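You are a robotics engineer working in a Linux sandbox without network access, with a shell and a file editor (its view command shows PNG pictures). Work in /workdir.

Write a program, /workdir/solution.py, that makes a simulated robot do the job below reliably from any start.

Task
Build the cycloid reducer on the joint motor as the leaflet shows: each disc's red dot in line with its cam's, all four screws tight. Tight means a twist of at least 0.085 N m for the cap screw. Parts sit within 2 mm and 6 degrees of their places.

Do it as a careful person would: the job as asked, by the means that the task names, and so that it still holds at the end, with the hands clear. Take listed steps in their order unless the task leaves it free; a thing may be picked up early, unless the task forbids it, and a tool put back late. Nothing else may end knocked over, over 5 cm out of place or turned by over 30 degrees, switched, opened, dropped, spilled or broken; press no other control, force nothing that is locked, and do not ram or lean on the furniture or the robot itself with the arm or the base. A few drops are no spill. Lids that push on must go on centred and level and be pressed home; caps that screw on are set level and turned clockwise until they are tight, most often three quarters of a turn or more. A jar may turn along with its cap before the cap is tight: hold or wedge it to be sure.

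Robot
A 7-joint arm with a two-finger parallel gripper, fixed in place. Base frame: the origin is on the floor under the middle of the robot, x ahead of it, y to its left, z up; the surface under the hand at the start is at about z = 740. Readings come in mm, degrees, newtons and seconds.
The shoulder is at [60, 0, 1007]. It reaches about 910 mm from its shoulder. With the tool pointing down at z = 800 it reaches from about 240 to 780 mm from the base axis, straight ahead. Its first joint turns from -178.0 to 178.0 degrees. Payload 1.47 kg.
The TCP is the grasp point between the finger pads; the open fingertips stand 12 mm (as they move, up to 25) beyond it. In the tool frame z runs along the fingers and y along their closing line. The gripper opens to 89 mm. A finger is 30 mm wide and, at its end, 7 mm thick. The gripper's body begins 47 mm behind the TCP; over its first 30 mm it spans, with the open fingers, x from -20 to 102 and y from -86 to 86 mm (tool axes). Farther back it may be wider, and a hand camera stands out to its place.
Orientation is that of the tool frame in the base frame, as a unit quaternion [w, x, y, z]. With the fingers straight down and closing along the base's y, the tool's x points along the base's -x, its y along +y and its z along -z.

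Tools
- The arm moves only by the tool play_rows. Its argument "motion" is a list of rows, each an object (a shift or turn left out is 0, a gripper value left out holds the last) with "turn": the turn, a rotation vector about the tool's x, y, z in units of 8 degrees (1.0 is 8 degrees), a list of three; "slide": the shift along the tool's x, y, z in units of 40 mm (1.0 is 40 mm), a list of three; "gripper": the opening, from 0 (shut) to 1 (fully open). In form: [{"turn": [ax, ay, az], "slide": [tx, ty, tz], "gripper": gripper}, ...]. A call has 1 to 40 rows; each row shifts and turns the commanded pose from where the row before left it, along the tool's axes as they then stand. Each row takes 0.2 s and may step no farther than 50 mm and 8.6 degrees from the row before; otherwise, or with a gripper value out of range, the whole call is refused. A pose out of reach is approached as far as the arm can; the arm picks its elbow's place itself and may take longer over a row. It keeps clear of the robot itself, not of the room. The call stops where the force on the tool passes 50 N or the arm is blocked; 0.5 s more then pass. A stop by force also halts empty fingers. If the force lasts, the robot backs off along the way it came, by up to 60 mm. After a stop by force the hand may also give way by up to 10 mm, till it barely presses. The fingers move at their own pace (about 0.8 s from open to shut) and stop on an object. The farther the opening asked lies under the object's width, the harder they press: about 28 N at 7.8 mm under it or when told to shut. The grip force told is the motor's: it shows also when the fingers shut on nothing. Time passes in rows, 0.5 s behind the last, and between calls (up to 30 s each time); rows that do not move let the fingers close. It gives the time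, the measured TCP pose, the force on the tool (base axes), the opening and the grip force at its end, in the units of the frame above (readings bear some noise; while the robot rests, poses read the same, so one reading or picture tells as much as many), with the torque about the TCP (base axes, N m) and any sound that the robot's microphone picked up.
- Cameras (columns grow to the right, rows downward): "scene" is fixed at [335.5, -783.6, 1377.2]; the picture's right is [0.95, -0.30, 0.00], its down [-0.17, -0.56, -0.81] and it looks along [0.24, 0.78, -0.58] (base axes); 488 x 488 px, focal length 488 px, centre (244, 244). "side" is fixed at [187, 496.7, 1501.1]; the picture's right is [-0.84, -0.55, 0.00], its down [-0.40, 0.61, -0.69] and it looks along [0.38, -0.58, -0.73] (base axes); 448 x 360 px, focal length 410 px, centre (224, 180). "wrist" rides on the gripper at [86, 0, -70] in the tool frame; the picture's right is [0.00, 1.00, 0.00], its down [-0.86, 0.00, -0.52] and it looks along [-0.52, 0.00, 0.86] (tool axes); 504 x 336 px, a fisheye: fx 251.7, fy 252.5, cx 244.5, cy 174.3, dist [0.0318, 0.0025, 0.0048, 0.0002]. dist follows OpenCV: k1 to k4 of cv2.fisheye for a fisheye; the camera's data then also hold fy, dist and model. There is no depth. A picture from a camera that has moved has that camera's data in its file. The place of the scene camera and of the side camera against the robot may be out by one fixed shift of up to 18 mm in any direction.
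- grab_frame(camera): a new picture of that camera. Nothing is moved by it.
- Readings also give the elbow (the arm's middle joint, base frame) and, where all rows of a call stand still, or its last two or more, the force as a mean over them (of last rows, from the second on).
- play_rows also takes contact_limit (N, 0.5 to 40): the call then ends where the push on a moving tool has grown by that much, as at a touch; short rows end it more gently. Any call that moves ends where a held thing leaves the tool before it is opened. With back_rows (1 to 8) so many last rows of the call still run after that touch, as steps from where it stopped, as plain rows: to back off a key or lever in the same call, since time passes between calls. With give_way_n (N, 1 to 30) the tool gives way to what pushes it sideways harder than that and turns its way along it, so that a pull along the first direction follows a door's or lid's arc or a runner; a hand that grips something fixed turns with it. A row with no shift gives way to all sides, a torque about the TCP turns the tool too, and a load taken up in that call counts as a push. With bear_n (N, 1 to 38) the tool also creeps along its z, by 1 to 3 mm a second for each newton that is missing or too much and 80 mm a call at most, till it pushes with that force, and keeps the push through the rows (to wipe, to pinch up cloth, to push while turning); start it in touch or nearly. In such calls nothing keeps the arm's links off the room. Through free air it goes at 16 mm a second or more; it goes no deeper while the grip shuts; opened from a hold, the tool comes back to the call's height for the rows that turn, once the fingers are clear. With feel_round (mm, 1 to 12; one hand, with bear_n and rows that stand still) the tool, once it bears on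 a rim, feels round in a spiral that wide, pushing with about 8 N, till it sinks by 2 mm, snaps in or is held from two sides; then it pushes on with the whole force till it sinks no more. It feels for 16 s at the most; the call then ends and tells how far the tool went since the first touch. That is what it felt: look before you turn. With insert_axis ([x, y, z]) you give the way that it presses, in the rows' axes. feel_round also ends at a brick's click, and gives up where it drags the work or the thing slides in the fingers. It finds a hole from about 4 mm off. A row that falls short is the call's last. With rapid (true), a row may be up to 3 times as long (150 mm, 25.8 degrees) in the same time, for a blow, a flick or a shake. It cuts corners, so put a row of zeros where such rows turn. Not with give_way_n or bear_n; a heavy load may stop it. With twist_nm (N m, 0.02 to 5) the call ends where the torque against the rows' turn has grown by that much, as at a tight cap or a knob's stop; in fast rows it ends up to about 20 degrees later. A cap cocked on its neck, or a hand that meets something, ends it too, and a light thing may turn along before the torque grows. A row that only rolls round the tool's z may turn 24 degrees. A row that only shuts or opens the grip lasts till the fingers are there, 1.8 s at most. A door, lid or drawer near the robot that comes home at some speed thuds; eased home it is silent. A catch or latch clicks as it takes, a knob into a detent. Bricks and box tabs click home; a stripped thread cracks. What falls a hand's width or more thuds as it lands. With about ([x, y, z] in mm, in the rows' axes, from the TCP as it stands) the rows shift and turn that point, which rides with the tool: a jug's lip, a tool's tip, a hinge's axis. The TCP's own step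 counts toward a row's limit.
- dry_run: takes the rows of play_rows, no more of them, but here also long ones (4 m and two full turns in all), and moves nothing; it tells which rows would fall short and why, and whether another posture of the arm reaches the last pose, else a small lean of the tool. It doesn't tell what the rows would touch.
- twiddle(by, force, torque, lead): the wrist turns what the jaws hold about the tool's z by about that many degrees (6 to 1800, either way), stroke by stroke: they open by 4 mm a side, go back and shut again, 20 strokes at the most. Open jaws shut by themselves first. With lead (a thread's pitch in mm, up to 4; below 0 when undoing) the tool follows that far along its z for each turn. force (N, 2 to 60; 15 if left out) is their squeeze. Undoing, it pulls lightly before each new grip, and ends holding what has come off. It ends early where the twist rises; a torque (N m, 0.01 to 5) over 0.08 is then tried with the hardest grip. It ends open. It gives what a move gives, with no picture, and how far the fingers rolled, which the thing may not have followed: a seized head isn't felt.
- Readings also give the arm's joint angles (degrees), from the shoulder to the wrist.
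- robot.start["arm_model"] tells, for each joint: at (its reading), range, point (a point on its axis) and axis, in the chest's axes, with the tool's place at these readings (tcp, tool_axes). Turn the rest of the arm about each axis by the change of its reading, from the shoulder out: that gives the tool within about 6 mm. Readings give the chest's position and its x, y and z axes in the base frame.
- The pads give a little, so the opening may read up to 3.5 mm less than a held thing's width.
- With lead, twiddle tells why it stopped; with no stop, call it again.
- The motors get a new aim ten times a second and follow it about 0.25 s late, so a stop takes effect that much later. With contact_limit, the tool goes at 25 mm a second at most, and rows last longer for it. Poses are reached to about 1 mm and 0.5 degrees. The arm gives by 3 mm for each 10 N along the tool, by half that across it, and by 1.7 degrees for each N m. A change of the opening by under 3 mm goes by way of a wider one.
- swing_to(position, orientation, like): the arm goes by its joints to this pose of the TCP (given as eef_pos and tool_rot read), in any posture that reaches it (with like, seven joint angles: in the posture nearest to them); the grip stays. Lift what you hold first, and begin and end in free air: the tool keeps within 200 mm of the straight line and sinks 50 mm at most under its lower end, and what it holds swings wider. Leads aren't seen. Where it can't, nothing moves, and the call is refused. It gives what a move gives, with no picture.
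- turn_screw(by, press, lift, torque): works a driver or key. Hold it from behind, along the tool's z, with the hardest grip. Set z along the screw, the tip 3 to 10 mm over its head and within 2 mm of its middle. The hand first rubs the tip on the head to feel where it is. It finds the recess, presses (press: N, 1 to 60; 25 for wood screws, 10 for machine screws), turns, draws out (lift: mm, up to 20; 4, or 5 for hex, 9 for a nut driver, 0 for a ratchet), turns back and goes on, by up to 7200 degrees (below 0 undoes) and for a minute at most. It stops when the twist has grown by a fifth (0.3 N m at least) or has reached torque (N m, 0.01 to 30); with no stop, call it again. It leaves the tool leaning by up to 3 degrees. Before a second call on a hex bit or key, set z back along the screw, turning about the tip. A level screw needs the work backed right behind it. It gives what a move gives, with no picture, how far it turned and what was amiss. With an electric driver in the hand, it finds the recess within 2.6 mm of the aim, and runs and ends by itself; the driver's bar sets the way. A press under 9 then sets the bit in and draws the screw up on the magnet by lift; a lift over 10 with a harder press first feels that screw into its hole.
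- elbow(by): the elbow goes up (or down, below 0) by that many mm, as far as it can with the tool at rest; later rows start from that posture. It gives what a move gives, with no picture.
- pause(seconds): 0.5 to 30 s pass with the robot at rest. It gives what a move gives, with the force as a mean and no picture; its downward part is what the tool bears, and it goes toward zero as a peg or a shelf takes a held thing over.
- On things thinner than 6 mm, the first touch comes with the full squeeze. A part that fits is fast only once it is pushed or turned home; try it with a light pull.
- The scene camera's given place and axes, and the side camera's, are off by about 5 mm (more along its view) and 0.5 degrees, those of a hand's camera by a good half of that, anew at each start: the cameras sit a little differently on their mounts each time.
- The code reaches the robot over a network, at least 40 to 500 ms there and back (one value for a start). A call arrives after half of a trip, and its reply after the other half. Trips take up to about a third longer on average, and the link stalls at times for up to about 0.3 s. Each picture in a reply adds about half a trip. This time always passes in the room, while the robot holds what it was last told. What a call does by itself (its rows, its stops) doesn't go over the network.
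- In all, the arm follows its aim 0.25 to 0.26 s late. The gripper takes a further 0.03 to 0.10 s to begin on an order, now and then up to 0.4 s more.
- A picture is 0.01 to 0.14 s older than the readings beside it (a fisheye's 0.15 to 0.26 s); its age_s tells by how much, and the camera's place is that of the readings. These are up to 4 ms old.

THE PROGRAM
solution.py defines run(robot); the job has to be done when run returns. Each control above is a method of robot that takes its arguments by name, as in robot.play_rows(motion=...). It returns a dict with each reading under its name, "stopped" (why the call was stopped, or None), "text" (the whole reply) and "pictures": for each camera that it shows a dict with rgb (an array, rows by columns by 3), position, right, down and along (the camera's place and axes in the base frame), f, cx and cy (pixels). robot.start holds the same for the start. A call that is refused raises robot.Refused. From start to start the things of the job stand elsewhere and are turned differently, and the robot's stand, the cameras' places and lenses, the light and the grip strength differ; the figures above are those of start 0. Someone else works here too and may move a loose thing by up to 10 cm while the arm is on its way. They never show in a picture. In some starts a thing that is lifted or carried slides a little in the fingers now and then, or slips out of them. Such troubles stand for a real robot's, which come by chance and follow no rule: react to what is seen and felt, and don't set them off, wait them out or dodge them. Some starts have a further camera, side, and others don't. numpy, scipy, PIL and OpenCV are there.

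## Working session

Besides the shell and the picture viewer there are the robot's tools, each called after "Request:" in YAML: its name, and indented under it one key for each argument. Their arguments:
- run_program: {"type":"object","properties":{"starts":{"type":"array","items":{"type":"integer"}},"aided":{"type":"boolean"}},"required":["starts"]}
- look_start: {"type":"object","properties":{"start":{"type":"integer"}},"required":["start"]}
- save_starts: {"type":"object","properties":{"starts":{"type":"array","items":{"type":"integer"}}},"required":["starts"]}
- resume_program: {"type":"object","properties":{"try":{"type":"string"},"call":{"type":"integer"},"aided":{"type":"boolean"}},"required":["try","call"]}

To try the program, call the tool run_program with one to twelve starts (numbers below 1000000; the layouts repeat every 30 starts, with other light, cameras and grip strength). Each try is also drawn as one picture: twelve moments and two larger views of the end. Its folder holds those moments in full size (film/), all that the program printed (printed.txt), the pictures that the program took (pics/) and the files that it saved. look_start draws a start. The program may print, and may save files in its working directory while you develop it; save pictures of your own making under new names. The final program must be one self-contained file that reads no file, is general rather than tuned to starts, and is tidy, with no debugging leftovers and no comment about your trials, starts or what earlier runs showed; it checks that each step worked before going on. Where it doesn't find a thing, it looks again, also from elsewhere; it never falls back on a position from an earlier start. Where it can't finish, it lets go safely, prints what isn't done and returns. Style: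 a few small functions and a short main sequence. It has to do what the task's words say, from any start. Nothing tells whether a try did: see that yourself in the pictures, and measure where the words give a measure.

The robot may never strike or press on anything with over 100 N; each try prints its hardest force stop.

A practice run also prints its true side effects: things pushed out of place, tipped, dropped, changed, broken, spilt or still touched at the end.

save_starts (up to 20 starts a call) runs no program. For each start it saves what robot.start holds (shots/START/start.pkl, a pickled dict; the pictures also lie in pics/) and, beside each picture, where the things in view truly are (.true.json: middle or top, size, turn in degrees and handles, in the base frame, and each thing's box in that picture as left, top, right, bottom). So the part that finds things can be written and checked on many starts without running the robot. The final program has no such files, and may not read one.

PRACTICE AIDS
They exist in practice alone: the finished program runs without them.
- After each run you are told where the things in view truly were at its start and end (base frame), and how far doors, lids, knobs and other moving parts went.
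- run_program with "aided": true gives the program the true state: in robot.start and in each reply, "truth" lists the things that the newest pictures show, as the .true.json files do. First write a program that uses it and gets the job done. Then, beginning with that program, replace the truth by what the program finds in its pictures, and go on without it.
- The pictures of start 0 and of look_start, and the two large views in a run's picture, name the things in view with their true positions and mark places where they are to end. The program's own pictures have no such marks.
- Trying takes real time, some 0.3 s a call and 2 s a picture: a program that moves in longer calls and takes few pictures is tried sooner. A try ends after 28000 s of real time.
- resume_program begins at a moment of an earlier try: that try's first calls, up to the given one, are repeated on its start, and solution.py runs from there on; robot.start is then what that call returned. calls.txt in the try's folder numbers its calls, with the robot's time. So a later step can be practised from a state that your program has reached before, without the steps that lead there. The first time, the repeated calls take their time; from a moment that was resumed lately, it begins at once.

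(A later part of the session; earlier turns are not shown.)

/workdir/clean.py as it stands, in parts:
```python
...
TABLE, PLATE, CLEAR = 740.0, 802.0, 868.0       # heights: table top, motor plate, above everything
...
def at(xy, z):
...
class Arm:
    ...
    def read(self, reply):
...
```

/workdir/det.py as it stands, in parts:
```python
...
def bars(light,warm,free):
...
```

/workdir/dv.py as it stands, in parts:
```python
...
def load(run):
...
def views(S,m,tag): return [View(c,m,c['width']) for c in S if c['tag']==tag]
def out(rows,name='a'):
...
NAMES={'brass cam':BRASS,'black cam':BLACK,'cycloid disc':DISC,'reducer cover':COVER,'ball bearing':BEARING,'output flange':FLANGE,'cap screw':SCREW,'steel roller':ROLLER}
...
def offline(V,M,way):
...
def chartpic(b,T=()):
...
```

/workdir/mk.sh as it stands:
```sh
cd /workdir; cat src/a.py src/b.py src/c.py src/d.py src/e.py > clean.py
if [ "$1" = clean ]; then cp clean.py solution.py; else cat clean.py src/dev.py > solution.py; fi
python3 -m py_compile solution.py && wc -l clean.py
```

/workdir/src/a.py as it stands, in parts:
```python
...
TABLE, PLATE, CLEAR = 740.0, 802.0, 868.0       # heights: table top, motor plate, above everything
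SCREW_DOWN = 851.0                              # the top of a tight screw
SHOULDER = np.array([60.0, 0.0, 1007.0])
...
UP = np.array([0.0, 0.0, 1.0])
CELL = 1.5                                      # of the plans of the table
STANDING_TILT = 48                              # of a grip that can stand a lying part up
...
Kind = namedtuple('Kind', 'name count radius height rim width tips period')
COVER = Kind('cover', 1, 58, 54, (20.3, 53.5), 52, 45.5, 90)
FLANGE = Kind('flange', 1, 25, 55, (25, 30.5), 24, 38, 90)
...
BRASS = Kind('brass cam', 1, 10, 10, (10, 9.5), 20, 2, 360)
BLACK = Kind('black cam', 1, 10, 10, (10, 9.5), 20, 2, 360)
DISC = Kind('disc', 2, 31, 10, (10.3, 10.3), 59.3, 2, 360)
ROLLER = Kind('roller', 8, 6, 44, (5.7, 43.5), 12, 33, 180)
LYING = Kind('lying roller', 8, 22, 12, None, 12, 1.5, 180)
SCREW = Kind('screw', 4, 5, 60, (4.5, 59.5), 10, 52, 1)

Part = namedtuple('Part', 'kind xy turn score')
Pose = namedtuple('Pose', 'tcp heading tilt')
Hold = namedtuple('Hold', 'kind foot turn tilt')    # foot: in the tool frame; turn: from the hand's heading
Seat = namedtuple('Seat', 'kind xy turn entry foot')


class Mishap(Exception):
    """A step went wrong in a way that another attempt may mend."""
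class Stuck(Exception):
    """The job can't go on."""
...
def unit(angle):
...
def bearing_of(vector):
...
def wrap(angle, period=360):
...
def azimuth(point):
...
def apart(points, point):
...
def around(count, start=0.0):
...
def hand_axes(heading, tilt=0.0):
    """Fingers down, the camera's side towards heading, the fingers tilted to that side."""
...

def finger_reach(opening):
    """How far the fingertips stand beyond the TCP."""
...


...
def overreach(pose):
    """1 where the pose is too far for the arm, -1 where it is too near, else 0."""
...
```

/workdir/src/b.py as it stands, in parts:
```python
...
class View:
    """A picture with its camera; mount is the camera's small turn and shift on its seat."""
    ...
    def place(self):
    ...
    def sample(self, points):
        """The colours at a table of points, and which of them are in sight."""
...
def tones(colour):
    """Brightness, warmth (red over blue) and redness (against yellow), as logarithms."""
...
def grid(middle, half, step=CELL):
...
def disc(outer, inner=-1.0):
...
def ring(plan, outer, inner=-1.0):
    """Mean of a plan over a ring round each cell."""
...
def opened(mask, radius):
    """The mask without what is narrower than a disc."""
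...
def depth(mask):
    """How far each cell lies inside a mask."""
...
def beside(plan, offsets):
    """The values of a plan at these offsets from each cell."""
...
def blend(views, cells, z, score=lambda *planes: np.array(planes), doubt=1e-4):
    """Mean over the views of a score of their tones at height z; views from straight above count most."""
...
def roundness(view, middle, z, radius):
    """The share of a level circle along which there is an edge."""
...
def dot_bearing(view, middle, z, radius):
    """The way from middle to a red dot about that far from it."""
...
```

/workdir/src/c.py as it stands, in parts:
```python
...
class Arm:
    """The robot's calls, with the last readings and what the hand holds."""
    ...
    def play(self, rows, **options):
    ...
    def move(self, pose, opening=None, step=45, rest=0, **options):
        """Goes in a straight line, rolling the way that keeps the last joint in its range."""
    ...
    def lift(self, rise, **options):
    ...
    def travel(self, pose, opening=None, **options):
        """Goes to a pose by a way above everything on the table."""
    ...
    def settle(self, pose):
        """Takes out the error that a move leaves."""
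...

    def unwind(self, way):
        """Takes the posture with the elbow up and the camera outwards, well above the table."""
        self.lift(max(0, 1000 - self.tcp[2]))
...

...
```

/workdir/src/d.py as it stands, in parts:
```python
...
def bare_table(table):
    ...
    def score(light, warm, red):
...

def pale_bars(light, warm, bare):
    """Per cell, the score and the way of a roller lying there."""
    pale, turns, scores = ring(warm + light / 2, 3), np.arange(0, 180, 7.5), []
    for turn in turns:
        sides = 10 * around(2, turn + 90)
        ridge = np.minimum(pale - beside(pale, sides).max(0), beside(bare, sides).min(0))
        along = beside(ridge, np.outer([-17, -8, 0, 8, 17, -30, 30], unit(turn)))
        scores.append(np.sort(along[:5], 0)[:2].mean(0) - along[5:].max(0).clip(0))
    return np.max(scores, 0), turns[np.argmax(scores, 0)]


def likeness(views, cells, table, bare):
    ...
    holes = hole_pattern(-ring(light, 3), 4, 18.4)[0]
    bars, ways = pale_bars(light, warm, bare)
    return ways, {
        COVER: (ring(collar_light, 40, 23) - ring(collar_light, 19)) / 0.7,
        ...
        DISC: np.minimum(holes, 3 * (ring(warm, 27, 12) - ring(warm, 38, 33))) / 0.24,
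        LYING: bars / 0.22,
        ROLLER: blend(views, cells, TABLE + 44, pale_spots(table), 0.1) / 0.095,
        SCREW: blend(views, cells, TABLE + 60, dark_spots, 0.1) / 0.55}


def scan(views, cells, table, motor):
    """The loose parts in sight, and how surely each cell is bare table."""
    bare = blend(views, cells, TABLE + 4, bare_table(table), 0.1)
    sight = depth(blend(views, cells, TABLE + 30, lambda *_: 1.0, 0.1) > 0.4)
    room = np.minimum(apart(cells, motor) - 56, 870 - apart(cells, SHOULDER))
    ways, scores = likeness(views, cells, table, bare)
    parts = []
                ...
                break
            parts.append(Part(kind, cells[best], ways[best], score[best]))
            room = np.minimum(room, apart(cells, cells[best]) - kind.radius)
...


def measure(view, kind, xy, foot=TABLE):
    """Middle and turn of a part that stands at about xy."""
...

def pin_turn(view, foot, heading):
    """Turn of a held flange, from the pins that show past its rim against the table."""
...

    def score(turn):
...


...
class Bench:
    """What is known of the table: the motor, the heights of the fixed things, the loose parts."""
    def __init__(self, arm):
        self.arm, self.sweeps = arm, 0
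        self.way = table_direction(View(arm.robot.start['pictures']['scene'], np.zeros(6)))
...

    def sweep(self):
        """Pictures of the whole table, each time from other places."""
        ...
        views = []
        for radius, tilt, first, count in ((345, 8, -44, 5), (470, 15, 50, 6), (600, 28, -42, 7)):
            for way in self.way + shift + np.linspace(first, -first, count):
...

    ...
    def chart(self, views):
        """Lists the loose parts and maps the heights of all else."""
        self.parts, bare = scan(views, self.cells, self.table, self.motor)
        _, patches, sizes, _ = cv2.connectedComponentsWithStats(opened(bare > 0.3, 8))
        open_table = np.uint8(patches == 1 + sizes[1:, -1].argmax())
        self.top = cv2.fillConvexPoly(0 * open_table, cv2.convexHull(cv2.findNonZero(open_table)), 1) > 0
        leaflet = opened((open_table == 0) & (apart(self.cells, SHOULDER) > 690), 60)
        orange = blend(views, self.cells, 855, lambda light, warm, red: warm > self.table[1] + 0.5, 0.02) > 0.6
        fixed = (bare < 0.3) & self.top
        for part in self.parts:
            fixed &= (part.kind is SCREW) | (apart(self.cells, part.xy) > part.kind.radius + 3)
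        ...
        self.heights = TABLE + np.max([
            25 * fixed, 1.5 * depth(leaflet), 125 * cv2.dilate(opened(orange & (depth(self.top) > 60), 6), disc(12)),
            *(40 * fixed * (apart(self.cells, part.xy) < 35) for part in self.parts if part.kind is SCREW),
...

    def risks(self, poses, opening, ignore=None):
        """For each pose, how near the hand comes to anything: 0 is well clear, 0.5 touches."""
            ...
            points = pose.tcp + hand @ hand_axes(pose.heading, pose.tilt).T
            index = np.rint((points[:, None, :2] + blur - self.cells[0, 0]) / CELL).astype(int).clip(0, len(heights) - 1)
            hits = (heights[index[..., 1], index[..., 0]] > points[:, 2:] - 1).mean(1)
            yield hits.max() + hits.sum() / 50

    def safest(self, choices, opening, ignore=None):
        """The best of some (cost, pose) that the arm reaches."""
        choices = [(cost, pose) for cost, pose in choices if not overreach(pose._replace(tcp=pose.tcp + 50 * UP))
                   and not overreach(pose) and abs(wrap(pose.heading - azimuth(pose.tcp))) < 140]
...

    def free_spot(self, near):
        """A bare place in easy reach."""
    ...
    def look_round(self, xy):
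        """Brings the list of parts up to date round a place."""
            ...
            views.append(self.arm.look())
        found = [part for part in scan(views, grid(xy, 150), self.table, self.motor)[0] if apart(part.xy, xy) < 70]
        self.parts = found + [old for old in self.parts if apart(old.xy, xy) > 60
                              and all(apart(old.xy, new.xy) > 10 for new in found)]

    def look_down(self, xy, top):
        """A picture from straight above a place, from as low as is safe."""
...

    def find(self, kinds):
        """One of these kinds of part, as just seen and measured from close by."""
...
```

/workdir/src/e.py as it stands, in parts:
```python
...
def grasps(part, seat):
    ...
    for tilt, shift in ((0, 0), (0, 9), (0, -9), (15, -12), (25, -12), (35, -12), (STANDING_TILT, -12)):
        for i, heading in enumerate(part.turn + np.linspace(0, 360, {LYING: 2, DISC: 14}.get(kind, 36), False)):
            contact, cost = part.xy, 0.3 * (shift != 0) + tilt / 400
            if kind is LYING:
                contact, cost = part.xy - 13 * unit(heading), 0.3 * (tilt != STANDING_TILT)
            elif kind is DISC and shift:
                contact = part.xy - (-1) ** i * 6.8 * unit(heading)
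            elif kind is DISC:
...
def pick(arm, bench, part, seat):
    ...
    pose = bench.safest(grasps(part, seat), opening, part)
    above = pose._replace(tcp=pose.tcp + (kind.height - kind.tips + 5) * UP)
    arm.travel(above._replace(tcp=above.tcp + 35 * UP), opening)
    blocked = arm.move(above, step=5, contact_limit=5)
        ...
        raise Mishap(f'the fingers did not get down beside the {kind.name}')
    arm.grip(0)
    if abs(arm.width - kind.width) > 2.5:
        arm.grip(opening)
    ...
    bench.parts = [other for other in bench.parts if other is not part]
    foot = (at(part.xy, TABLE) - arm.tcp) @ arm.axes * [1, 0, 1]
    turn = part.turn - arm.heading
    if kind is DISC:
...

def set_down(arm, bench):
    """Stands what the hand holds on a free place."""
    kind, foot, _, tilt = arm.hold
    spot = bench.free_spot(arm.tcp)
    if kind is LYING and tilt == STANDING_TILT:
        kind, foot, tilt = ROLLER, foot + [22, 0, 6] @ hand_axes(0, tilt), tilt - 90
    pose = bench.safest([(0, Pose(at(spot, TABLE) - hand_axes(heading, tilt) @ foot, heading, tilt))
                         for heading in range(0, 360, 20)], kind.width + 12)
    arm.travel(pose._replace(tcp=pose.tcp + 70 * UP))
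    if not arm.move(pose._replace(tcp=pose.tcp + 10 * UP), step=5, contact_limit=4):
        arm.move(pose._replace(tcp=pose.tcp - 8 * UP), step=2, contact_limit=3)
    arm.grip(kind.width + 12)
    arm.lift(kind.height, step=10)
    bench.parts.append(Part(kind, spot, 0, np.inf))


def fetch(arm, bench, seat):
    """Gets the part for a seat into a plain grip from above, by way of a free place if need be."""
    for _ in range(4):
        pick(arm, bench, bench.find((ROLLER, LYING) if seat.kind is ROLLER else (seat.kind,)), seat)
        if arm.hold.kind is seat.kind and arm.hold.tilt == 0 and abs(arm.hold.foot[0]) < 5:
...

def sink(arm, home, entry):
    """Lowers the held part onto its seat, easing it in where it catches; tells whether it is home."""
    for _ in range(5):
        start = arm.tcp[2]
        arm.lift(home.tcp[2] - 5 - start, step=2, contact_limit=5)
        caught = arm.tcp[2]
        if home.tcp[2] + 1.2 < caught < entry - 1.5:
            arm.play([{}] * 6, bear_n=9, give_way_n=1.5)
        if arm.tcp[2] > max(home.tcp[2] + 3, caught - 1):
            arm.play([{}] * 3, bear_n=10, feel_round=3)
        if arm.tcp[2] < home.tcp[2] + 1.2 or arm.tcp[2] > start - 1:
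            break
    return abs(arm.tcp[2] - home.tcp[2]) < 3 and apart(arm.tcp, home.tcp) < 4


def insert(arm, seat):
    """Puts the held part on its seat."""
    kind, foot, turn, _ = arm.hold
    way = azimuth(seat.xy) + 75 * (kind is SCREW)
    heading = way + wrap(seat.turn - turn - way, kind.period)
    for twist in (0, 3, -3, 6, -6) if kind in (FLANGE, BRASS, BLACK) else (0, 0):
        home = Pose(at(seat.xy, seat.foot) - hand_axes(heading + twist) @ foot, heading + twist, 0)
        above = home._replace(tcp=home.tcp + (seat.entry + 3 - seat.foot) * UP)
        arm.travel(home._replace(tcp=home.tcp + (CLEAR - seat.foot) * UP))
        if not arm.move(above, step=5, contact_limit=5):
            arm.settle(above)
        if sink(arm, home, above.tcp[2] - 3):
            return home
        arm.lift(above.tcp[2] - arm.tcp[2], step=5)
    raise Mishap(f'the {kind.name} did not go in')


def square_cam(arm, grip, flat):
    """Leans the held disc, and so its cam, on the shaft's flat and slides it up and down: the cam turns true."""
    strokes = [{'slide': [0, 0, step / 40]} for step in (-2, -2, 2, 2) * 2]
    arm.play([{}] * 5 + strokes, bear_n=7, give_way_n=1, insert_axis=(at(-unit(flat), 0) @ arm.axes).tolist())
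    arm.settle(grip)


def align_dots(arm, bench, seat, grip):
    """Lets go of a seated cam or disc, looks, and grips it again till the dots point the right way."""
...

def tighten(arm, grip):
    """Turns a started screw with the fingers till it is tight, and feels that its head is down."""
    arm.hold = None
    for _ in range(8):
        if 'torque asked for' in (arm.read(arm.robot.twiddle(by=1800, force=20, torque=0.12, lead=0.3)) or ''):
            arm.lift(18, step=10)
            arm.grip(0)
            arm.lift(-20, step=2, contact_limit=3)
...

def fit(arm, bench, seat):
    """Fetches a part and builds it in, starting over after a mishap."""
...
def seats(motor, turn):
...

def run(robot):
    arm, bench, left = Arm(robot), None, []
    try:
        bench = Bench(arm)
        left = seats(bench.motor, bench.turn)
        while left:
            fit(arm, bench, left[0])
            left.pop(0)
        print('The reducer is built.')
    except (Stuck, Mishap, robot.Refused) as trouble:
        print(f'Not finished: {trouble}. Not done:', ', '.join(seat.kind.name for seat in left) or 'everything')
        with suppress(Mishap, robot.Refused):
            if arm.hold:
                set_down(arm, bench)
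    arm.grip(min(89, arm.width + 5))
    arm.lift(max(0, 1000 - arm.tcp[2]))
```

```bash
cd /workdir && sed -i 's/(apart(self.cells, SHOULDER) > 690), 60)/(apart(self.cells, SHOULDER) > apart(self.motor, SHOULDER) + 60), 60)/' src/d.py && cat > t14.py <<'E'
from dv import *
R=[]
for run in sys.argv[1:]:
    S,m=load(run); L=open(glob.glob(f'runs/{run}/log.txt')[0]).read().split('\n'); c=[l for l in L if ' calib ' in l][-1].split(); M=np.array(c[3:5],float); way=float([l for l in L if ' sweep ' in l][0].split()[3])
    b=offline(views(S,m,'sweep')[:18],M,way); R.append(cv2.resize(chartpic(b),None,fx=.7,fy=.7,interpolation=cv2.INTER_AREA))
out([R[:3],R[3:]])
E
python3 t14.py 019_start92 019_start91 019_start97 019_start105 019_start93 019_start100
```

```text
(no output)
```

View /workdir/v/a.png

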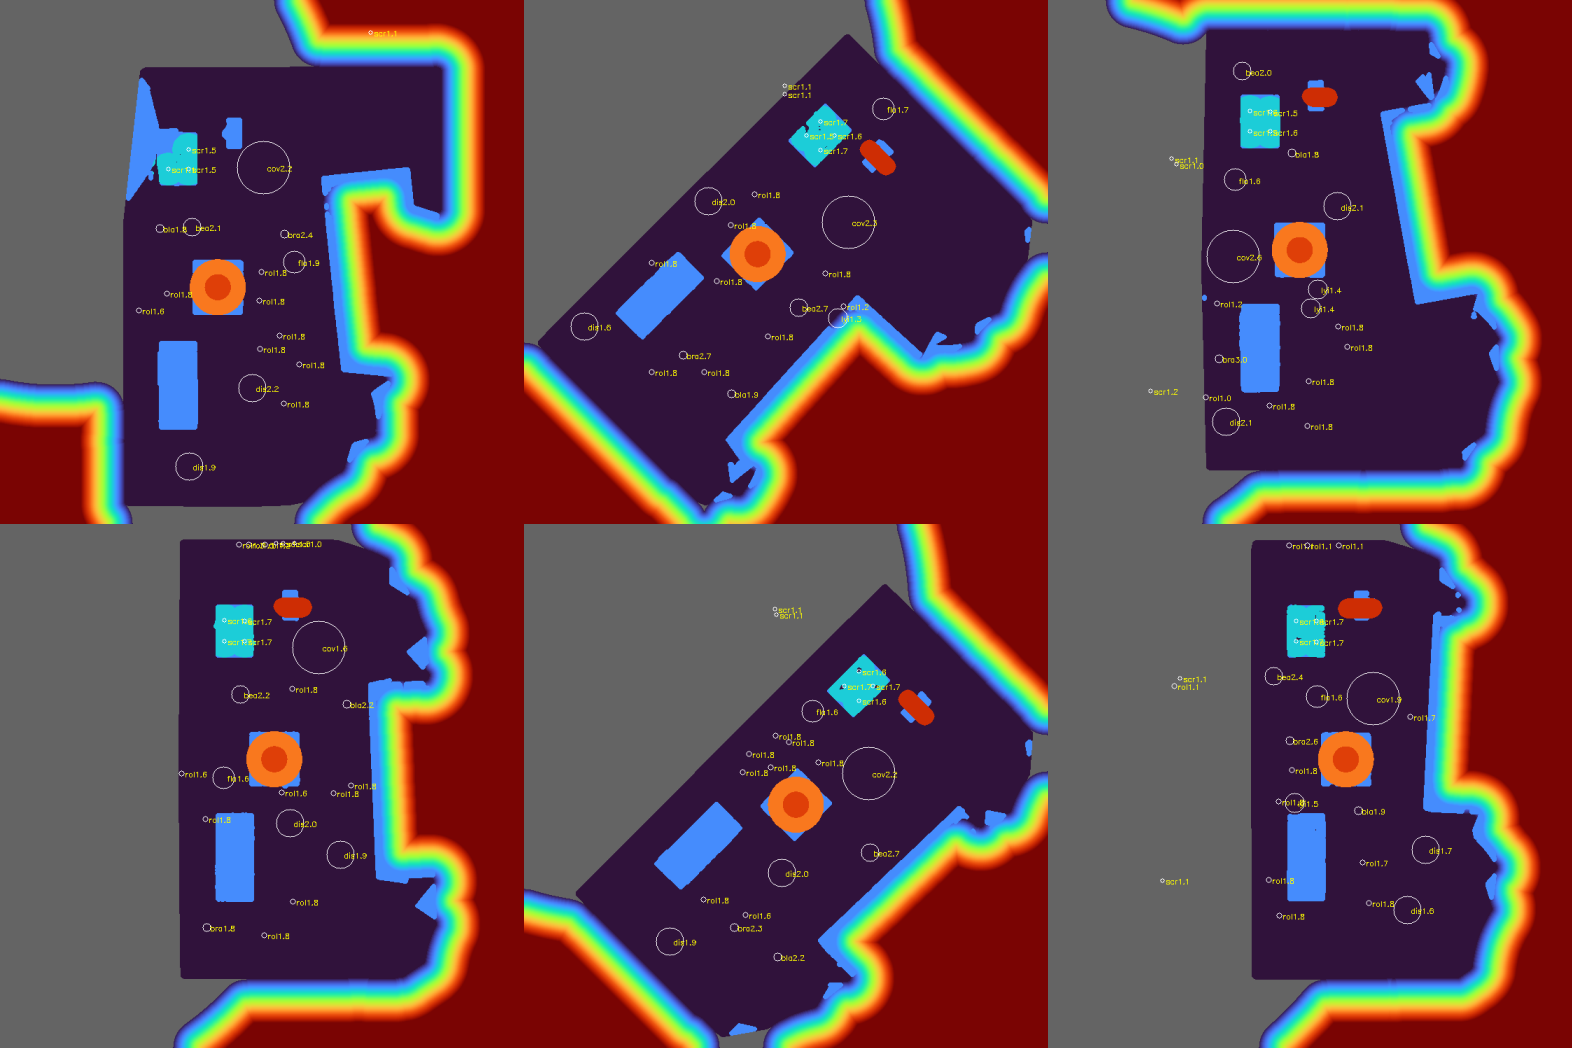

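```bash
cd /workdir && cat >> dv.py <<'E'
def mosaic(V,cells,z):
    tot=0;w=1e-6
    for v in V:
        eye=v.place()[0]; c,seen=v.sample(at(cells,z)); sh=seen*np.exp(-12*((cells-eye[:2])**2).sum(2)/(eye[2]-z)**2); tot=tot+c*sh[...,None]; w=w+sh
    return (tot/w[...,None])[::-1]
def calib(run):
    L=open(glob.glob(f'runs/{run}/log.txt')[0]).read().split('\n'); c=[l for l in L if ' calib ' in l][-1].split()
    return np.array(c[3:5],float),float(c[5]),float([l for l in L if ' sweep ' in l][0].split()[3])
E
cat > t12.py <<'E'
from dv import *
S,m=load('019_start92'); V=views(S,m,'sweep')[:18]; M=np.array([407,330.])
table=np.median(blend(V,grid(M,150,5),TABLE).reshape(3,-1),1); print(table)
cells=grid((440,30),110)
o=blend(V,cells,855,lambda l,w,r:w>table[1]+0.5,0.02); sight=blend(V,cells,855,lambda *_:1.0,0.02)
R=[cv2.resize(x,None,fx=2.3,fy=2.3) for x in (mosaic(V,cells,855),o[::-1]*255,sight[::-1]*255)]
S,m=load('019_start91'); V=views(S,m,'sweep')[-18:]
print([ (t['centre'],t['yaw'],t['tilt']) for t in S[-1]['truth'] if 'screw' in t['name']])
out([R,[mosaic(V,grid((260,500),90,.4),744),V[3].picture['rgb'],V[7].picture['rgb']]])
E
python3 t12.py
```

```text
[ 5.07 -0.14 -0.07]
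[([240.0, 500.0, 744.0], -37.0, 87)]
```

View /workdir/v/a.png

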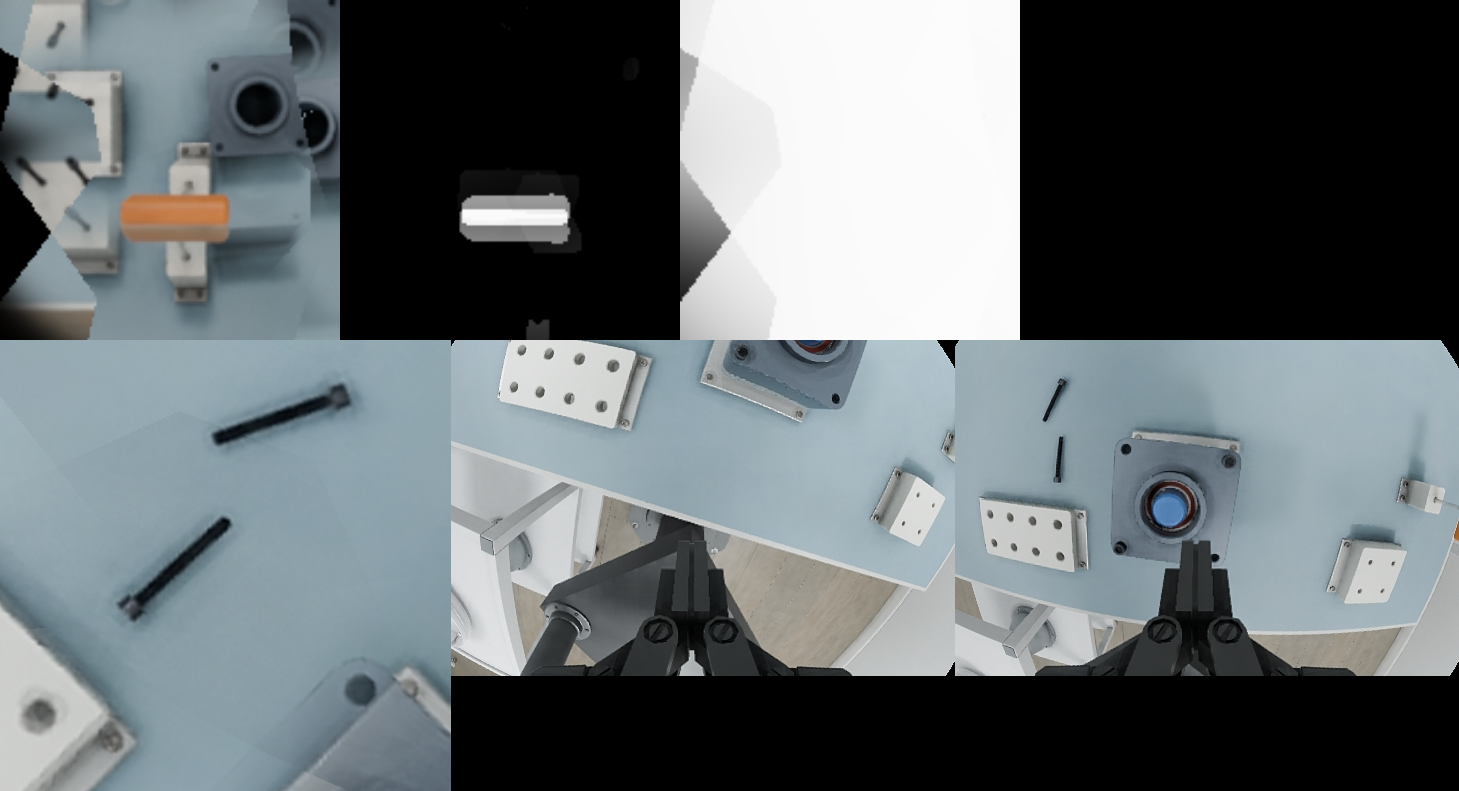

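```bash
cd /workdir && python3 - <<'E'
def sub(p,*pairs):
    s=open(p).read()
    for a,b in pairs:
        assert s.count(a)==1,(p,a,s.count(a))
        s=s.replace(a,b)
    open(p,'w').write(s)
sub('src/a.py',
("""LYING = Kind('lying roller', 8, 22, 12, None, 12, 1.5, 180)
SCREW = Kind('screw', 4, 5, 60, (4.5, 59.5), 10, 52, 1)
""","""SCREW = Kind('screw', 4, 5, 60, (4.5, 59.5), 10, 52, 1)
LYING_ROLLER = Kind('lying roller', 8, 22, 12, None, 12, 1.5, 180)
LYING_SCREW = Kind('lying screw', 4, 28, 10, None, 10, 1, 360)

# how far behind its middle a lying part is gripped, where its foot is, and the turn that stands it up
Lying = namedtuple('Lying', 'upright grip foot swing')
LYING = {LYING_ROLLER: Lying(ROLLER, 13, (22, 0, 6), 90), LYING_SCREW: Lying(SCREW, 24, (32, 0, 3), 87.7)}
"""))
sub('src/d.py',
('''def pale_bars(light, warm, bare):
    """Per cell, the score and the way of a roller lying there."""
    pale, turns, scores = ring(warm + light / 2, 3), np.arange(0, 180, 7.5), []
    for turn in turns:
        sides = 10 * around(2, turn + 90)
        ridge = np.minimum(pale - beside(pale, sides).max(0), beside(bare, sides).min(0))
        along = beside(ridge, np.outer([-17, -8, 0, 8, 17, -30, 30], unit(turn)))
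''','''def bars(plan, bare, half):
    """Per cell, the score and the way of a bright bar of that half length on the bare table."""
    turns, scores = np.arange(0, 180, 7.5), []
    for turn in turns:
        sides = 10 * around(2, turn + 90)
        ridge = np.minimum(plan - beside(plan, sides).max(0), beside(bare, sides).min(0))
        along = beside(ridge, np.outer([*np.linspace(5 - half, half - 5, 5), -8 - half, half + 8], unit(turn)))
'''),
('''    bars, ways = pale_bars(light, warm, bare)
    return ways, {''','''    pale, pale_ways = bars(ring(warm + light / 2, 3), bare, 22)
    dark, dark_ways = bars(-ring(blend(views, cells, TABLE + 5)[0], 2), bare, 28)
    return {LYING_ROLLER: pale_ways, LYING_SCREW: dark_ways}, {'''),
("        LYING: bars / 0.22,\n","        LYING_SCREW: dark / 0.45,\n        LYING_ROLLER: pale / 0.22,\n"),
('''def scan(views, cells, table, motor):
    """The loose parts in sight, and how surely each cell is bare table."""''','''def scan(views, cells, table, room):
    """The loose parts in sight where there is room for them, and how surely each cell is bare table."""'''),
("    room = np.minimum(apart(cells, motor) - 56, 870 - apart(cells, SHOULDER))\n",""),
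("parts.append(Part(kind, cells[best], ways[best], score[best]))","parts.append(Part(kind, cells[best], ways[kind][best] if kind in ways else 0, score[best]))"),
('''def pin_turn(''','''def measure_bar(view, kind, xy, turn):
    """Middle and way of a lying part; a screw's way is from its head to its tip."""
    cells = grid(xy, 40, 0.5)
    light, warm, _ = tones(view.sample(at(cells, TABLE + kind.height / 2))[0])
    plan = -light if kind is LYING_SCREW else warm + light / 2
    along, across = (cells - xy) @ unit(turn), (cells - xy) @ unit(turn + 90)
    inside = (abs(along) < kind.radius + 6) & (abs(across) < 10)
    bar = cells[inside & (plan > np.percentile(plan[inside], [20, 90]) @ [0.6, 0.4])]
    turn = bearing_of(np.linalg.eigh(np.cov(bar.T))[1][:, 1])
    along, across = (bar - bar.mean(0)) @ unit(turn), (bar - bar.mean(0)) @ unit(turn + 90)
    middle = np.percentile(along, [2, 98]).mean()
    if np.sum(across ** 2 * (along > middle + 20)) > np.sum(across ** 2 * (along < middle - 20)):
        turn, middle = turn + 180, -middle
    return bar.mean(0) + middle * unit(turn), turn


def pin_turn('''),
("((345, 8, -44, 5),","((345, 8, -58, 6),"),
("        self.parts, bare = scan(views, self.cells, self.table, self.motor)\n",
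 "        room = np.minimum(apart(self.cells, self.motor) - 56, 870 - apart(self.cells, SHOULDER))\n        parts, bare = scan(views, self.cells, self.table, room)\n"),
("0.02) > 0.6\n        fixed = (bare < 0.3) & self.top\n",
 "0.02) > 0.4\n        fixed = (bare < 0.3) & self.top\n        self.open = depth(self.top & (opened(fixed, 14) == 0)) > 4\n        self.parts = [part for part in parts if self.plausible(part)]\n"),
("(depth(self.top) > 60), 6), disc(12))","(depth(self.top) > 60), 5), disc(10))"),
('''    def risks(''','''    def index(self, points):
        """The rows and columns of the cells under these points."""
        return tuple(np.rint((points[..., 1::-1] - self.cells[0, 0, ::-1]) / CELL).astype(int).clip(0, len(self.cells) - 1).T)

    def plausible(self, part):
        return (self.open if part.kind in LYING else depth(~self.top) < 8)[self.index(part.xy)]

    def risks('''),
('''            index = np.rint((points[:, None, :2] + blur - self.cells[0, 0]) / CELL).astype(int).clip(0, len(heights) - 1)
            hits = (heights[index[..., 1], index[..., 0]] > points[:, 2:] - 1).mean(1)
''','''            hits = (heights[self.index(points[:, None, :2] + blur)] > points[:, 2] - 1).mean(0)
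'''),
('''        found = [part for part in scan(views, grid(xy, 150), self.table, self.motor)[0] if apart(part.xy, xy) < 70]
        self.parts = found + [old for old in self.parts if apart(old.xy, xy) > 60
                              and all(apart(old.xy, new.xy) > 10 for new in found)]
''','''        cells = grid(xy, 150)
        room = np.minimum(apart(cells, self.motor) - 56, 80 - apart(cells, xy))
        found = [part for part in scan(views, cells, self.table, room)[0] if self.plausible(part)]
        self.parts = found + [old for old in self.parts if (apart(old.xy, xy) > 60 or old.kind in (ROLLER, SCREW))
                              and all(apart(old.xy, new.xy) > 10 for new in found)]
'''),
)
s=open('src/d.py').read()
a=s.index('    def find(')
s=s[:a]+'''    def examine(self, part):
        """The part as measured from close by, or None if it isn't there."""
        kind = part.kind
        view = self.look_down(part.xy, TABLE + kind.height)
        xy, turn = measure_bar(view, kind, part.xy, part.turn) if kind in LYING else measure(view, kind, part.xy)
        self.parts = [other for other in self.parts if other is not part]
        if kind not in (ROLLER, SCREW) or roundness(view, xy, TABLE + kind.rim[1], kind.rim[0]) > 0.4:
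            self.parts.append(part._replace(xy=xy, turn=turn))
            return self.parts[-1]

    def find(self, kind):
        """A part of this kind, standing or lying, as just seen and measured."""
        def known():
            return [part for part in self.parts if (LYING[part.kind].upright if part.kind in LYING else part.kind) is kind]

        if abs(self.arm.reply['joint angles'][2]) > 70:
            self.arm.unwind(azimuth(self.arm.tcp))
        for attempt in range(3):
            if attempt:
                self.chart(self.sweep())
            for _ in range(8):
                if not known():
                    break
                guess = max(known(), key=lambda part: part.score).xy
                self.look_round(guess)
                part = min(known(), key=lambda part: apart(part.xy, guess), default=None)
                if part and apart(part.xy, guess) < 25 and (part := self.examine(part)):
                    return part
        raise Stuck(f'no {kind.name} was found')


'''
open('src/d.py','w').write(s)

s=open('src/e.py').read()
s=s.replace("{LYING: 2, DISC: 14}.get(kind, 36)","{LYING_SCREW: 1, LYING_ROLLER: 2, DISC: 14}.get(kind, 36)")
s=s.replace('''            if kind is LYING:
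                contact, cost = part.xy - 13 * unit(heading),''','''            if kind in LYING:
                contact, cost = part.xy - LYING[kind].grip * unit(heading),''')
s=s.replace("part.xy - (-1) ** i * 6.8","part.xy + (-1) ** i * 6.8")
s=s.replace('''    arm.grip(0)
    if abs(arm.width - kind.width) > 2.5:''','''    arm.grip(kind.width - 10)
    if abs(arm.width - kind.width) > 2.5:''')
s=s.replace('''    foot = (at(part.xy, TABLE) - arm.tcp) @ arm.axes * [1, 0, 1]
''','''    bench.socket = part.xy if kind is SCREW else bench.socket
    foot = (at(part.xy, TABLE) - arm.tcp) @ arm.axes * [1, 0, 1]
''')
a=s.index('def set_down('); b=s.index('def fetch(')
s=s[:a]+'''def set_down(arm, bench):
    """Stands what the hand holds on a free place, a screw in the rack."""
    kind, foot, _, tilt = arm.hold
    if kind in LYING and tilt == STANDING_TILT:
        lying = LYING[kind]
        kind, foot, tilt = lying.upright, foot + lying.foot @ hand_axes(0, tilt), tilt - lying.swing
    spot = bench.socket if kind is SCREW else bench.free_spot(arm.tcp)
    pose = bench.safest([(0, Pose(at(spot, TABLE) - hand_axes(heading, tilt) @ foot, heading, tilt))
                         for heading in range(0, 360, 20)], kind.width + 12)
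    arm.travel(raised(pose, 70))
    if kind is SCREW:
        sink(arm, raised(pose, 12), 24)
    elif not arm.move(raised(pose, 10), step=5, contact_limit=4):
        arm.move(raised(pose, -8), step=2, contact_limit=3)
    arm.grip(kind.width + 12)
    arm.lift(kind.height, step=10)
    bench.parts.append(Part(kind, spot, 0, np.inf))


'''+s[b:]
s=s.replace("bench.find((ROLLER, LYING) if seat.kind is ROLLER else (seat.kind,))","bench.find(seat.kind)")
s=s.replace("above = pose._replace(tcp=pose.tcp + (kind.height - kind.tips + 5) * UP)","above = raised(pose, kind.height - kind.tips + 5)")
s=s.replace("arm.travel(above._replace(tcp=above.tcp + 35 * UP), opening)","arm.travel(raised(above, 35), opening)")
a=s.index('def sink('); b=s.index('def square_cam(')
s=s[:a]+'''def sink(arm, home, entry):
    """Lowers the held part into a seat that begins that far above home, easing it in where it catches."""
    if not arm.move(raised(home, entry + 3), step=5, contact_limit=5):
        arm.settle(raised(home, entry + 3))
    down = (-UP @ arm.axes).tolist()

    def gap():
        return arm.tcp[2] - home.tcp[2]

    for _ in range(5):
        start = gap()
        arm.lift(-5 - start, step=2, contact_limit=5)
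        caught = gap()
        if 1.2 < caught < entry - 1.5:
            arm.play([{}] * 6, bear_n=9, give_way_n=1.5, insert_axis=down)
        if gap() > max(3, caught - 1):
            arm.play([{}] * 3, bear_n=10, feel_round=3, insert_axis=down)
        if gap() < 1.2 or gap() > start - 1 or apart(arm.tcp, home.tcp) > 4:
            break
    return abs(gap()) < 3 and apart(arm.tcp, home.tcp) < 4


def insert(arm, seat):
    """Puts the held part on its seat; gives the hand's pose there."""
    kind, foot, turn, _ = arm.hold
    way = azimuth(seat.xy) + 75 * (kind is SCREW)
    heading = way + wrap(seat.turn - turn - way, kind.period)
    for twist in (0, 3, -3, 6, -6) if kind in (FLANGE, BRASS, BLACK) else (0, 0):
        home = Pose(at(seat.xy, seat.foot) - hand_axes(heading + twist) @ foot, heading + twist, 0)
        arm.travel(raised(home, seat.entry + 12 - seat.foot) if twist else raised(home, CLEAR - seat.foot))
        if sink(arm, home, seat.entry - seat.foot):
            return home
        arm.lift(home.tcp[2] + seat.entry + 3 - seat.foot - arm.tcp[2], step=5)
    raise Mishap(f'the {kind.name} did not go in')


'''+s[b:]
s=s.replace("arm.travel(raised(home, seat.entry + 12 - seat.foot) if twist else raised(home, CLEAR - seat.foot))","arm.travel(raised(home, CLEAR - seat.foot))")
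a=s.index('def align_dots('); b=s.index('def fit(')
s=s[:a]+'''def regrip(arm, kind, grip):
    """Takes hold of a part on its seat; tells whether it is there."""
    arm.travel(raised(grip, kind.height - kind.tips + 6), kind.width + 9)
    arm.settle(raised(grip, kind.height - kind.tips + 6))
    arm.move(grip, step=4, contact_limit=5)
    arm.grip(kind.width - 10)
    return abs(arm.width - kind.width) < 2.5 and arm.tcp[2] < grip.tcp[2] + 3


def align(arm, bench, seat, grip):
    """Lets go of a seated cam, disc or cover, looks, and grips it again till it is turned right."""
    kind, grip = seat.kind, grip._replace(tcp=at(grip.tcp, arm.tcp[2] + 0.5))
    for attempt in range(5):
        if kind is DISC:
            square_cam(arm, grip, bench.turn)
        arm.grip(kind.width + 9)
        view = bench.look_down(seat.xy, seat.foot + kind.height)
        xy, turn = measure(view, kind, seat.xy, seat.foot)
        error = wrap(turn - seat.turn, kind.period)
        cam_error = kind is DISC and wrap(dot_bearing(view, (xy + seat.xy) / 2, seat.foot + 10, 6.4) - seat.turn)
        if apart(xy, seat.xy) > 2:
            break
        if abs(error) < {DISC: 2, COVER: 0.8}.get(kind, 2.5) * (1 + attempt / 5) and abs(cam_error) < 3 + attempt / 2:
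            return
        if not regrip(arm, kind, grip):
            break
        grip = grip._replace(heading=grip.heading - error)
        arm.move(grip)
    arm.grip(kind.width + 9)
    raise Stuck(f'the {kind.name} does not sit right')


def tighten(arm, grip):
    """Turns a started screw with the fingers till it is tight, and feels that its head is down."""
    for _ in range(3):
        if not regrip(arm, SCREW, raised(grip, -2)):
            break
        if any('torque asked for' in (arm.twiddle(1800) or '') for _ in range(5)):
            arm.lift(18, step=10)
            arm.grip(0)
            arm.lift(-20, step=2, contact_limit=3)
            if arm.tcp[2] - finger_reach(0) < SCREW_DOWN + 2:
                return
    arm.grip(SCREW.width + 9)
    raise Stuck('a screw does not get tight')


'''+s[b:]
s=s.replace('''        tighten(arm, grip)
    elif seat.kind.period == 360:
        align_dots(arm, bench, seat, grip)
    else:
        arm.grip(seat.kind.width + 6)
    arm.lift(20, step=10)
''','''        arm.twiddle(720)
    elif seat.kind in (BRASS, BLACK, DISC, COVER):
        align(arm, bench, seat, grip)
    else:
        arm.grip(seat.kind.width + 6)
    arm.lift(20, step=10)
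    return grip
''')
a=s.index('def run(')
s=s[:a]+'''def run(robot):
    arm, bench, done = Arm(robot), None, []
    try:
        bench = Bench(arm)
        for seat in seats(bench.motor, bench.turn):
            done.append(fit(arm, bench, seat))
        for grip in done[-SCREW.count:]:
            tighten(arm, grip)
        print('The reducer is built.')
    except (Stuck, Mishap, robot.Refused) as trouble:
        left = [seat.kind.name for seat in seats(np.zeros(2), 0)[len(done):]]
        print(f'Not finished: {trouble}. Not done:', ', '.join([*left, 'tightening the screws']))
        with suppress(Mishap, robot.Refused):
            if arm.hold:
                set_down(arm, bench)
    arm.grip(min(89, arm.width + 5))
    arm.lift(max(0, 1000 - arm.tcp[2]))
'''
open('src/e.py','w').write(s)
sub('src/a.py',('''def finger_reach(''','''def raised(pose, rise):
    return pose._replace(tcp=pose.tcp + rise * UP)


def finger_reach('''))
sub('src/c.py',('''    def unwind(''','''    def twiddle(self, by):
        self.hold = None
        return self.read(self.robot.twiddle(by=by, force=20, torque=0.12, lead=0.3))

    def unwind('''))
sub('src/d.py',("self.arm, self.sweeps = arm, 0","self.arm, self.sweeps, self.socket = arm, 0, None"),("overreach(pose._replace(tcp=pose.tcp + 50 * UP))","overreach(raised(pose, 50))"))
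E
sed -i "s/\[:18\]/[:18]/" dv.py; sh mk.sh; cat > t12.py <<'E'
from dv import *
import re
S,m=load('019_start91'); M,turn,way=calib('019_start91'); V=views(S,m,'sweep')
for W in (V[-18:],V[-36:-18],V[-54:-36],V[:18]):
    b=offline(W,M,way); print([(p.kind.name,p.xy.round().tolist(),p.turn,round(float(p.score),1)) for p in b.parts if p.kind in LYING or p.score<1.4])
    for p in b.parts:
        if p.kind in LYING:
            v=min(W,key=lambda v:apart(v.place()[0],p.xy)); print('   ',measure_bar(v,p.kind,p.xy,p.turn))
for run in sorted(glob.glob('runs/019*')+glob.glob('runs/013*')):
    S=pickle.load(open(run+'/shots.pkl','rb')); m=S[-1]['mount']
    for l in open(run+'/log.txt'):
        g=re.search(r'find lying_roller \[(\S+) (\S+)\] (\S+) shot (\d+) true \[(\S+) (\S+) \S+ (\S+)',l)
        if g and abs(float(g[5]))<10:
            c=dict(S[int(g[4])]); c['rgb']=cv2.imdecode(c['rgb'],1); xy=np.array([g[1],g[2]],float); t=xy+np.array([g[5],g[6]],float)
            p,a=measure_bar(View(c,m,89),LYING_ROLLER,xy,float(g[3])); print(run,'old',xy-t,g[3],'new',p-t,a%180,'truth',g[7])
E
python3 t12.py
```

```text
891 clean.py
[('lying screw', [279.0, 558.0], np.float64(22.5), 2.1), ('lying screw', [241.0, 498.0], np.float64(45.0), 2.0), ('lying roller', [513.0, 512.0], np.float64(135.0), 1.5)]
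    (array([277.82, 556.81]), np.float64(23.689058616394504))
    (array([240.63, 499.31]), np.float64(42.78646464961801))
    (array([513.85, 512.9 ]), np.float64(312.0436823399658))
[('lying screw', [285.0, 560.0], np.float64(15.0), 2.1), ('lying screw', [243.0, 501.0], np.float64(45.0), 2.1), ('lying roller', [513.0, 510.0], np.float64(135.0), 1.3), ('roller', [346.0, 443.0], 0, 1.0)]
    (array([282.55, 559.51]), np.float64(-161.17843827646263))
    (array([240.56, 499.44]), np.float64(42.684612006589475))
    (array([513.87, 511.34]), np.float64(133.26256139158411))
[('lying screw', [238.0, 497.0], np.float64(45.0), 2.1), ('lying screw', [279.0, 558.0], np.float64(22.5), 2.1), ('lying roller', [511.0, 515.0], np.float64(127.5), 1.3), ('roller', [523.0, 489.0], 0, 1.3), ('screw', [399.0, 32.0], 0, 1.1)]
    (array([239.62, 499.28]), np.float64(43.02000309498683))
    (array([282.98, 559.86]), np.float64(-161.407422163218))
    (array([511.27, 514.86]), np.float64(311.81071853898766))
[('lying roller', [514.0, 507.0], np.float64(135.0), 1.3), ('screw', [396.0, 36.0], 0, 1.1)]
    (array([516.22, 509.24]), np.float64(132.97488831379533))
runs/013_start72 old [0.2 2.1] 105.0 new [ 0.98 -1.61] 103.49496968438875 truth -167.0
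runs/019_start91 old [ 0.7 -0.6] 22.5 new [-0.35 -1.11] 24.368369282866894 truth -65.0
runs/019_start91 old [ 0.7 -0.6] 172.5 new [-0.1  -0.19] 169.47014305603565 truth -100.0
runs/019_start95 old [ 0.3 -0.7] 90.0 new [ 0.04 -2.95] 90.10133962556662 truth -179.0
runs/019_start95 old [-0.2  0.3] 37.5 new [-0.42  1.63] 40.27168816752089 truth -50.0
```

```bash
cd /workdir && python3 - <<'E'
s=open('src/d.py').read()
a=s.index('def measure_bar('); b=s.index('def pin_turn(')
s=s[:a]+'''def measure_lying_screw(view, xy, turn):
    """Its middle, and the way from its head to its tip."""
    cells = grid(xy, 40, 0.5)
    light = tones(view.sample(at(cells, TABLE + 4))[0])[0]
    inside = (abs((cells - xy) @ unit(turn)) < 35) & (abs((cells - xy) @ unit(turn + 90)) < 10)
    bar = cells[inside & (light < np.percentile(light[inside], 70) - 0.3)]
    turn = bearing_of(np.linalg.eigh(np.cov(bar.T))[1][:, 1])
    along = (bar - bar.mean(0)) @ unit(turn)
    first, last = np.percentile(along, [1, 99])
    return (bar.mean(0) + (first + last) / 2 * unit(turn),
            turn + 180 * (np.sum(along > last - 7) > np.sum(along < first + 7)))


'''+s[b:]
s=s.replace('''        view = self.look_down(part.xy, TABLE + kind.height)
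        xy, turn = measure_bar(view, kind, part.xy, part.turn) if kind in LYING else measure(view, kind, part.xy)
''','''        if kind is LYING_ROLLER:
            return part
        view = self.look_down(part.xy, TABLE + kind.height)
        xy, turn = measure_lying_screw(view, part.xy, part.turn) if kind is LYING_SCREW else measure(view, kind, part.xy)
''')
open('src/d.py','w').write(s)
E
cat > t12.py <<'E'
from dv import *
import re
S,m=load('019_start91'); M,turn,way=calib('019_start91'); V=views(S,m,'sweep')
for W in (V[-18:],V[-36:-18],V[-54:-36]):
    for xy,t in (((280,558),22.5),((240,499),45)):
        xy=np.array(xy,float)
        for v in sorted(W,key=lambda v:apart(v.place()[0],xy))[:2]: print('   ',*measure_lying_screw(v,xy,t),end='')
    print()
W=V[:18]; b=offline(W,M,way); cells=grid((513,512),90); bare=blend(W,cells,TABLE+4,bare_table(b.table),0.1)
i=b.index(cells); out([[cv2.resize(np.float32(x),None,fx=3,fy=3) for x in (mosaic(W,cells,746),bare[::-1]*255,b.open[i].T[::-1]*255)]])
E
python3 t12.py
```

```text
    [278.31 556.72] -156.54230838718547    [282.97 558.83] -161.96645360941477    [240.65 499.11] 42.922027170929255    [241.59 499.74] 240.6521381843663
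    [282.86 559.03] -162.34542038221872    [277.41 557.62] 20.289396801149024    [240.61 499.17] 43.51093595149814    [232.16 495.33] 58.593792952453256
    [282.98 559.75] -161.65952255422133    [282.92 559.73] -162.0127346530965    [240.05 499.34] 43.05160929345942    [240.54 498.54] 41.848865136781626
```

View /workdir/v/a.png

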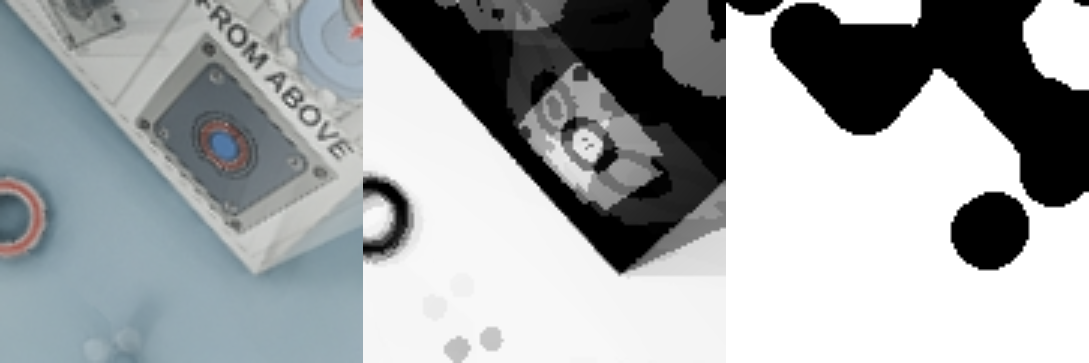

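```bash
cd /workdir && python3 - <<'E'
exec(open('t12.py').read().split('S,m')[0])
s=open('src/d.py').read()
s=s.replace("apart(self.motor, SHOULDER) + 60), 60)","apart(self.motor, SHOULDER) + 60), 30)")
s=s.replace("""        self.open = depth(self.top & (opened(fixed, 14) == 0)) > 4
        self.parts = [part for part in parts if self.plausible(part)]
""","""        self.usable = (depth(leaflet == 0) > 6) & (depth(~self.top) < 8)
        self.parts = [part for part in parts if self.usable[self.index(part.xy)]]
""")
s=s.replace('''    def plausible(self, part):
        return (self.open if part.kind in LYING else depth(~self.top) < 8)[self.index(part.xy)]

''','')
s=s.replace("if self.plausible(part)]","if self.usable[self.index(part.xy)]]")
open('src/d.py','w').write(s)
E
cat > t15.py <<'E'
from dv import *
for run in sys.argv[1:]:
    S,m=load(run); M,turn,way=calib(run); n=18 if run<'020' else 19; V=views(S,m,'sweep')[:n]; b=offline(V,M,way)
    T={}
    for c in S[:n]:
        for t in c['truth']: T[(t['name'],*np.round(np.array(t['centre'][:2])/8))]=t
    T=list(T.values())
    miss=[(t['name'],t['centre']) for t in T if t['name'] in NAMES and not any(apart(p.xy,np.array(t['centre']))<6 for p in b.parts)]
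    false=[(p.kind.name,p.xy.round().tolist(),round(float(p.score),1)) for p in b.parts if p.kind is not SCREW and not any(apart(p.xy,np.array(t['centre']))<6 for t in T)]
    print(run,'miss',miss,'false',false,'screws',sum(p.kind is SCREW for p in b.parts),'key',(b.heights==TABLE+125).sum())
E
python3 t15.py $(cd runs; ls -d 019*)
```

```text
019_start100 miss [] false [('roller', [536.0, -529.0], 1.1), ('roller', [575.0, -529.0], 1.1), ('roller', [642.0, -529.0], 1.1)] screws 4 key 1400
019_start105 miss [] false [('roller', [552.0, -530.0], 1.3), ('roller', [531.0, -530.0], 1.3), ('roller', [587.0, -530.0], 1.2)] screws 7 key 1591
019_start113 miss [] false [] screws 4 key 1868
019_start91 miss [] false [] screws 5 key 1240
019_start92 miss [] false [] screws 3 key 1860
019_start93 miss [] false [] screws 4 key 1549
019_start94 miss [] false [('roller', [406.0, 388.0], 1.2), ('roller', [418.0, 403.0], 1.1)] screws 4 key 1331
019_start95 miss [] false [] screws 4 key 1350
019_start96 miss [] false [] screws 6 key 1459
019_start97 miss [] false [('roller', [356.0, 245.0], 1.0)] screws 4 key 1544
019_start98 miss [] false [('roller', [762.0, 241.0], 1.1)] screws 4 key 1653
019_start99 miss [('steel roller', [256.0, 207.0, 762.0])] false [] screws 4 key 1942
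```

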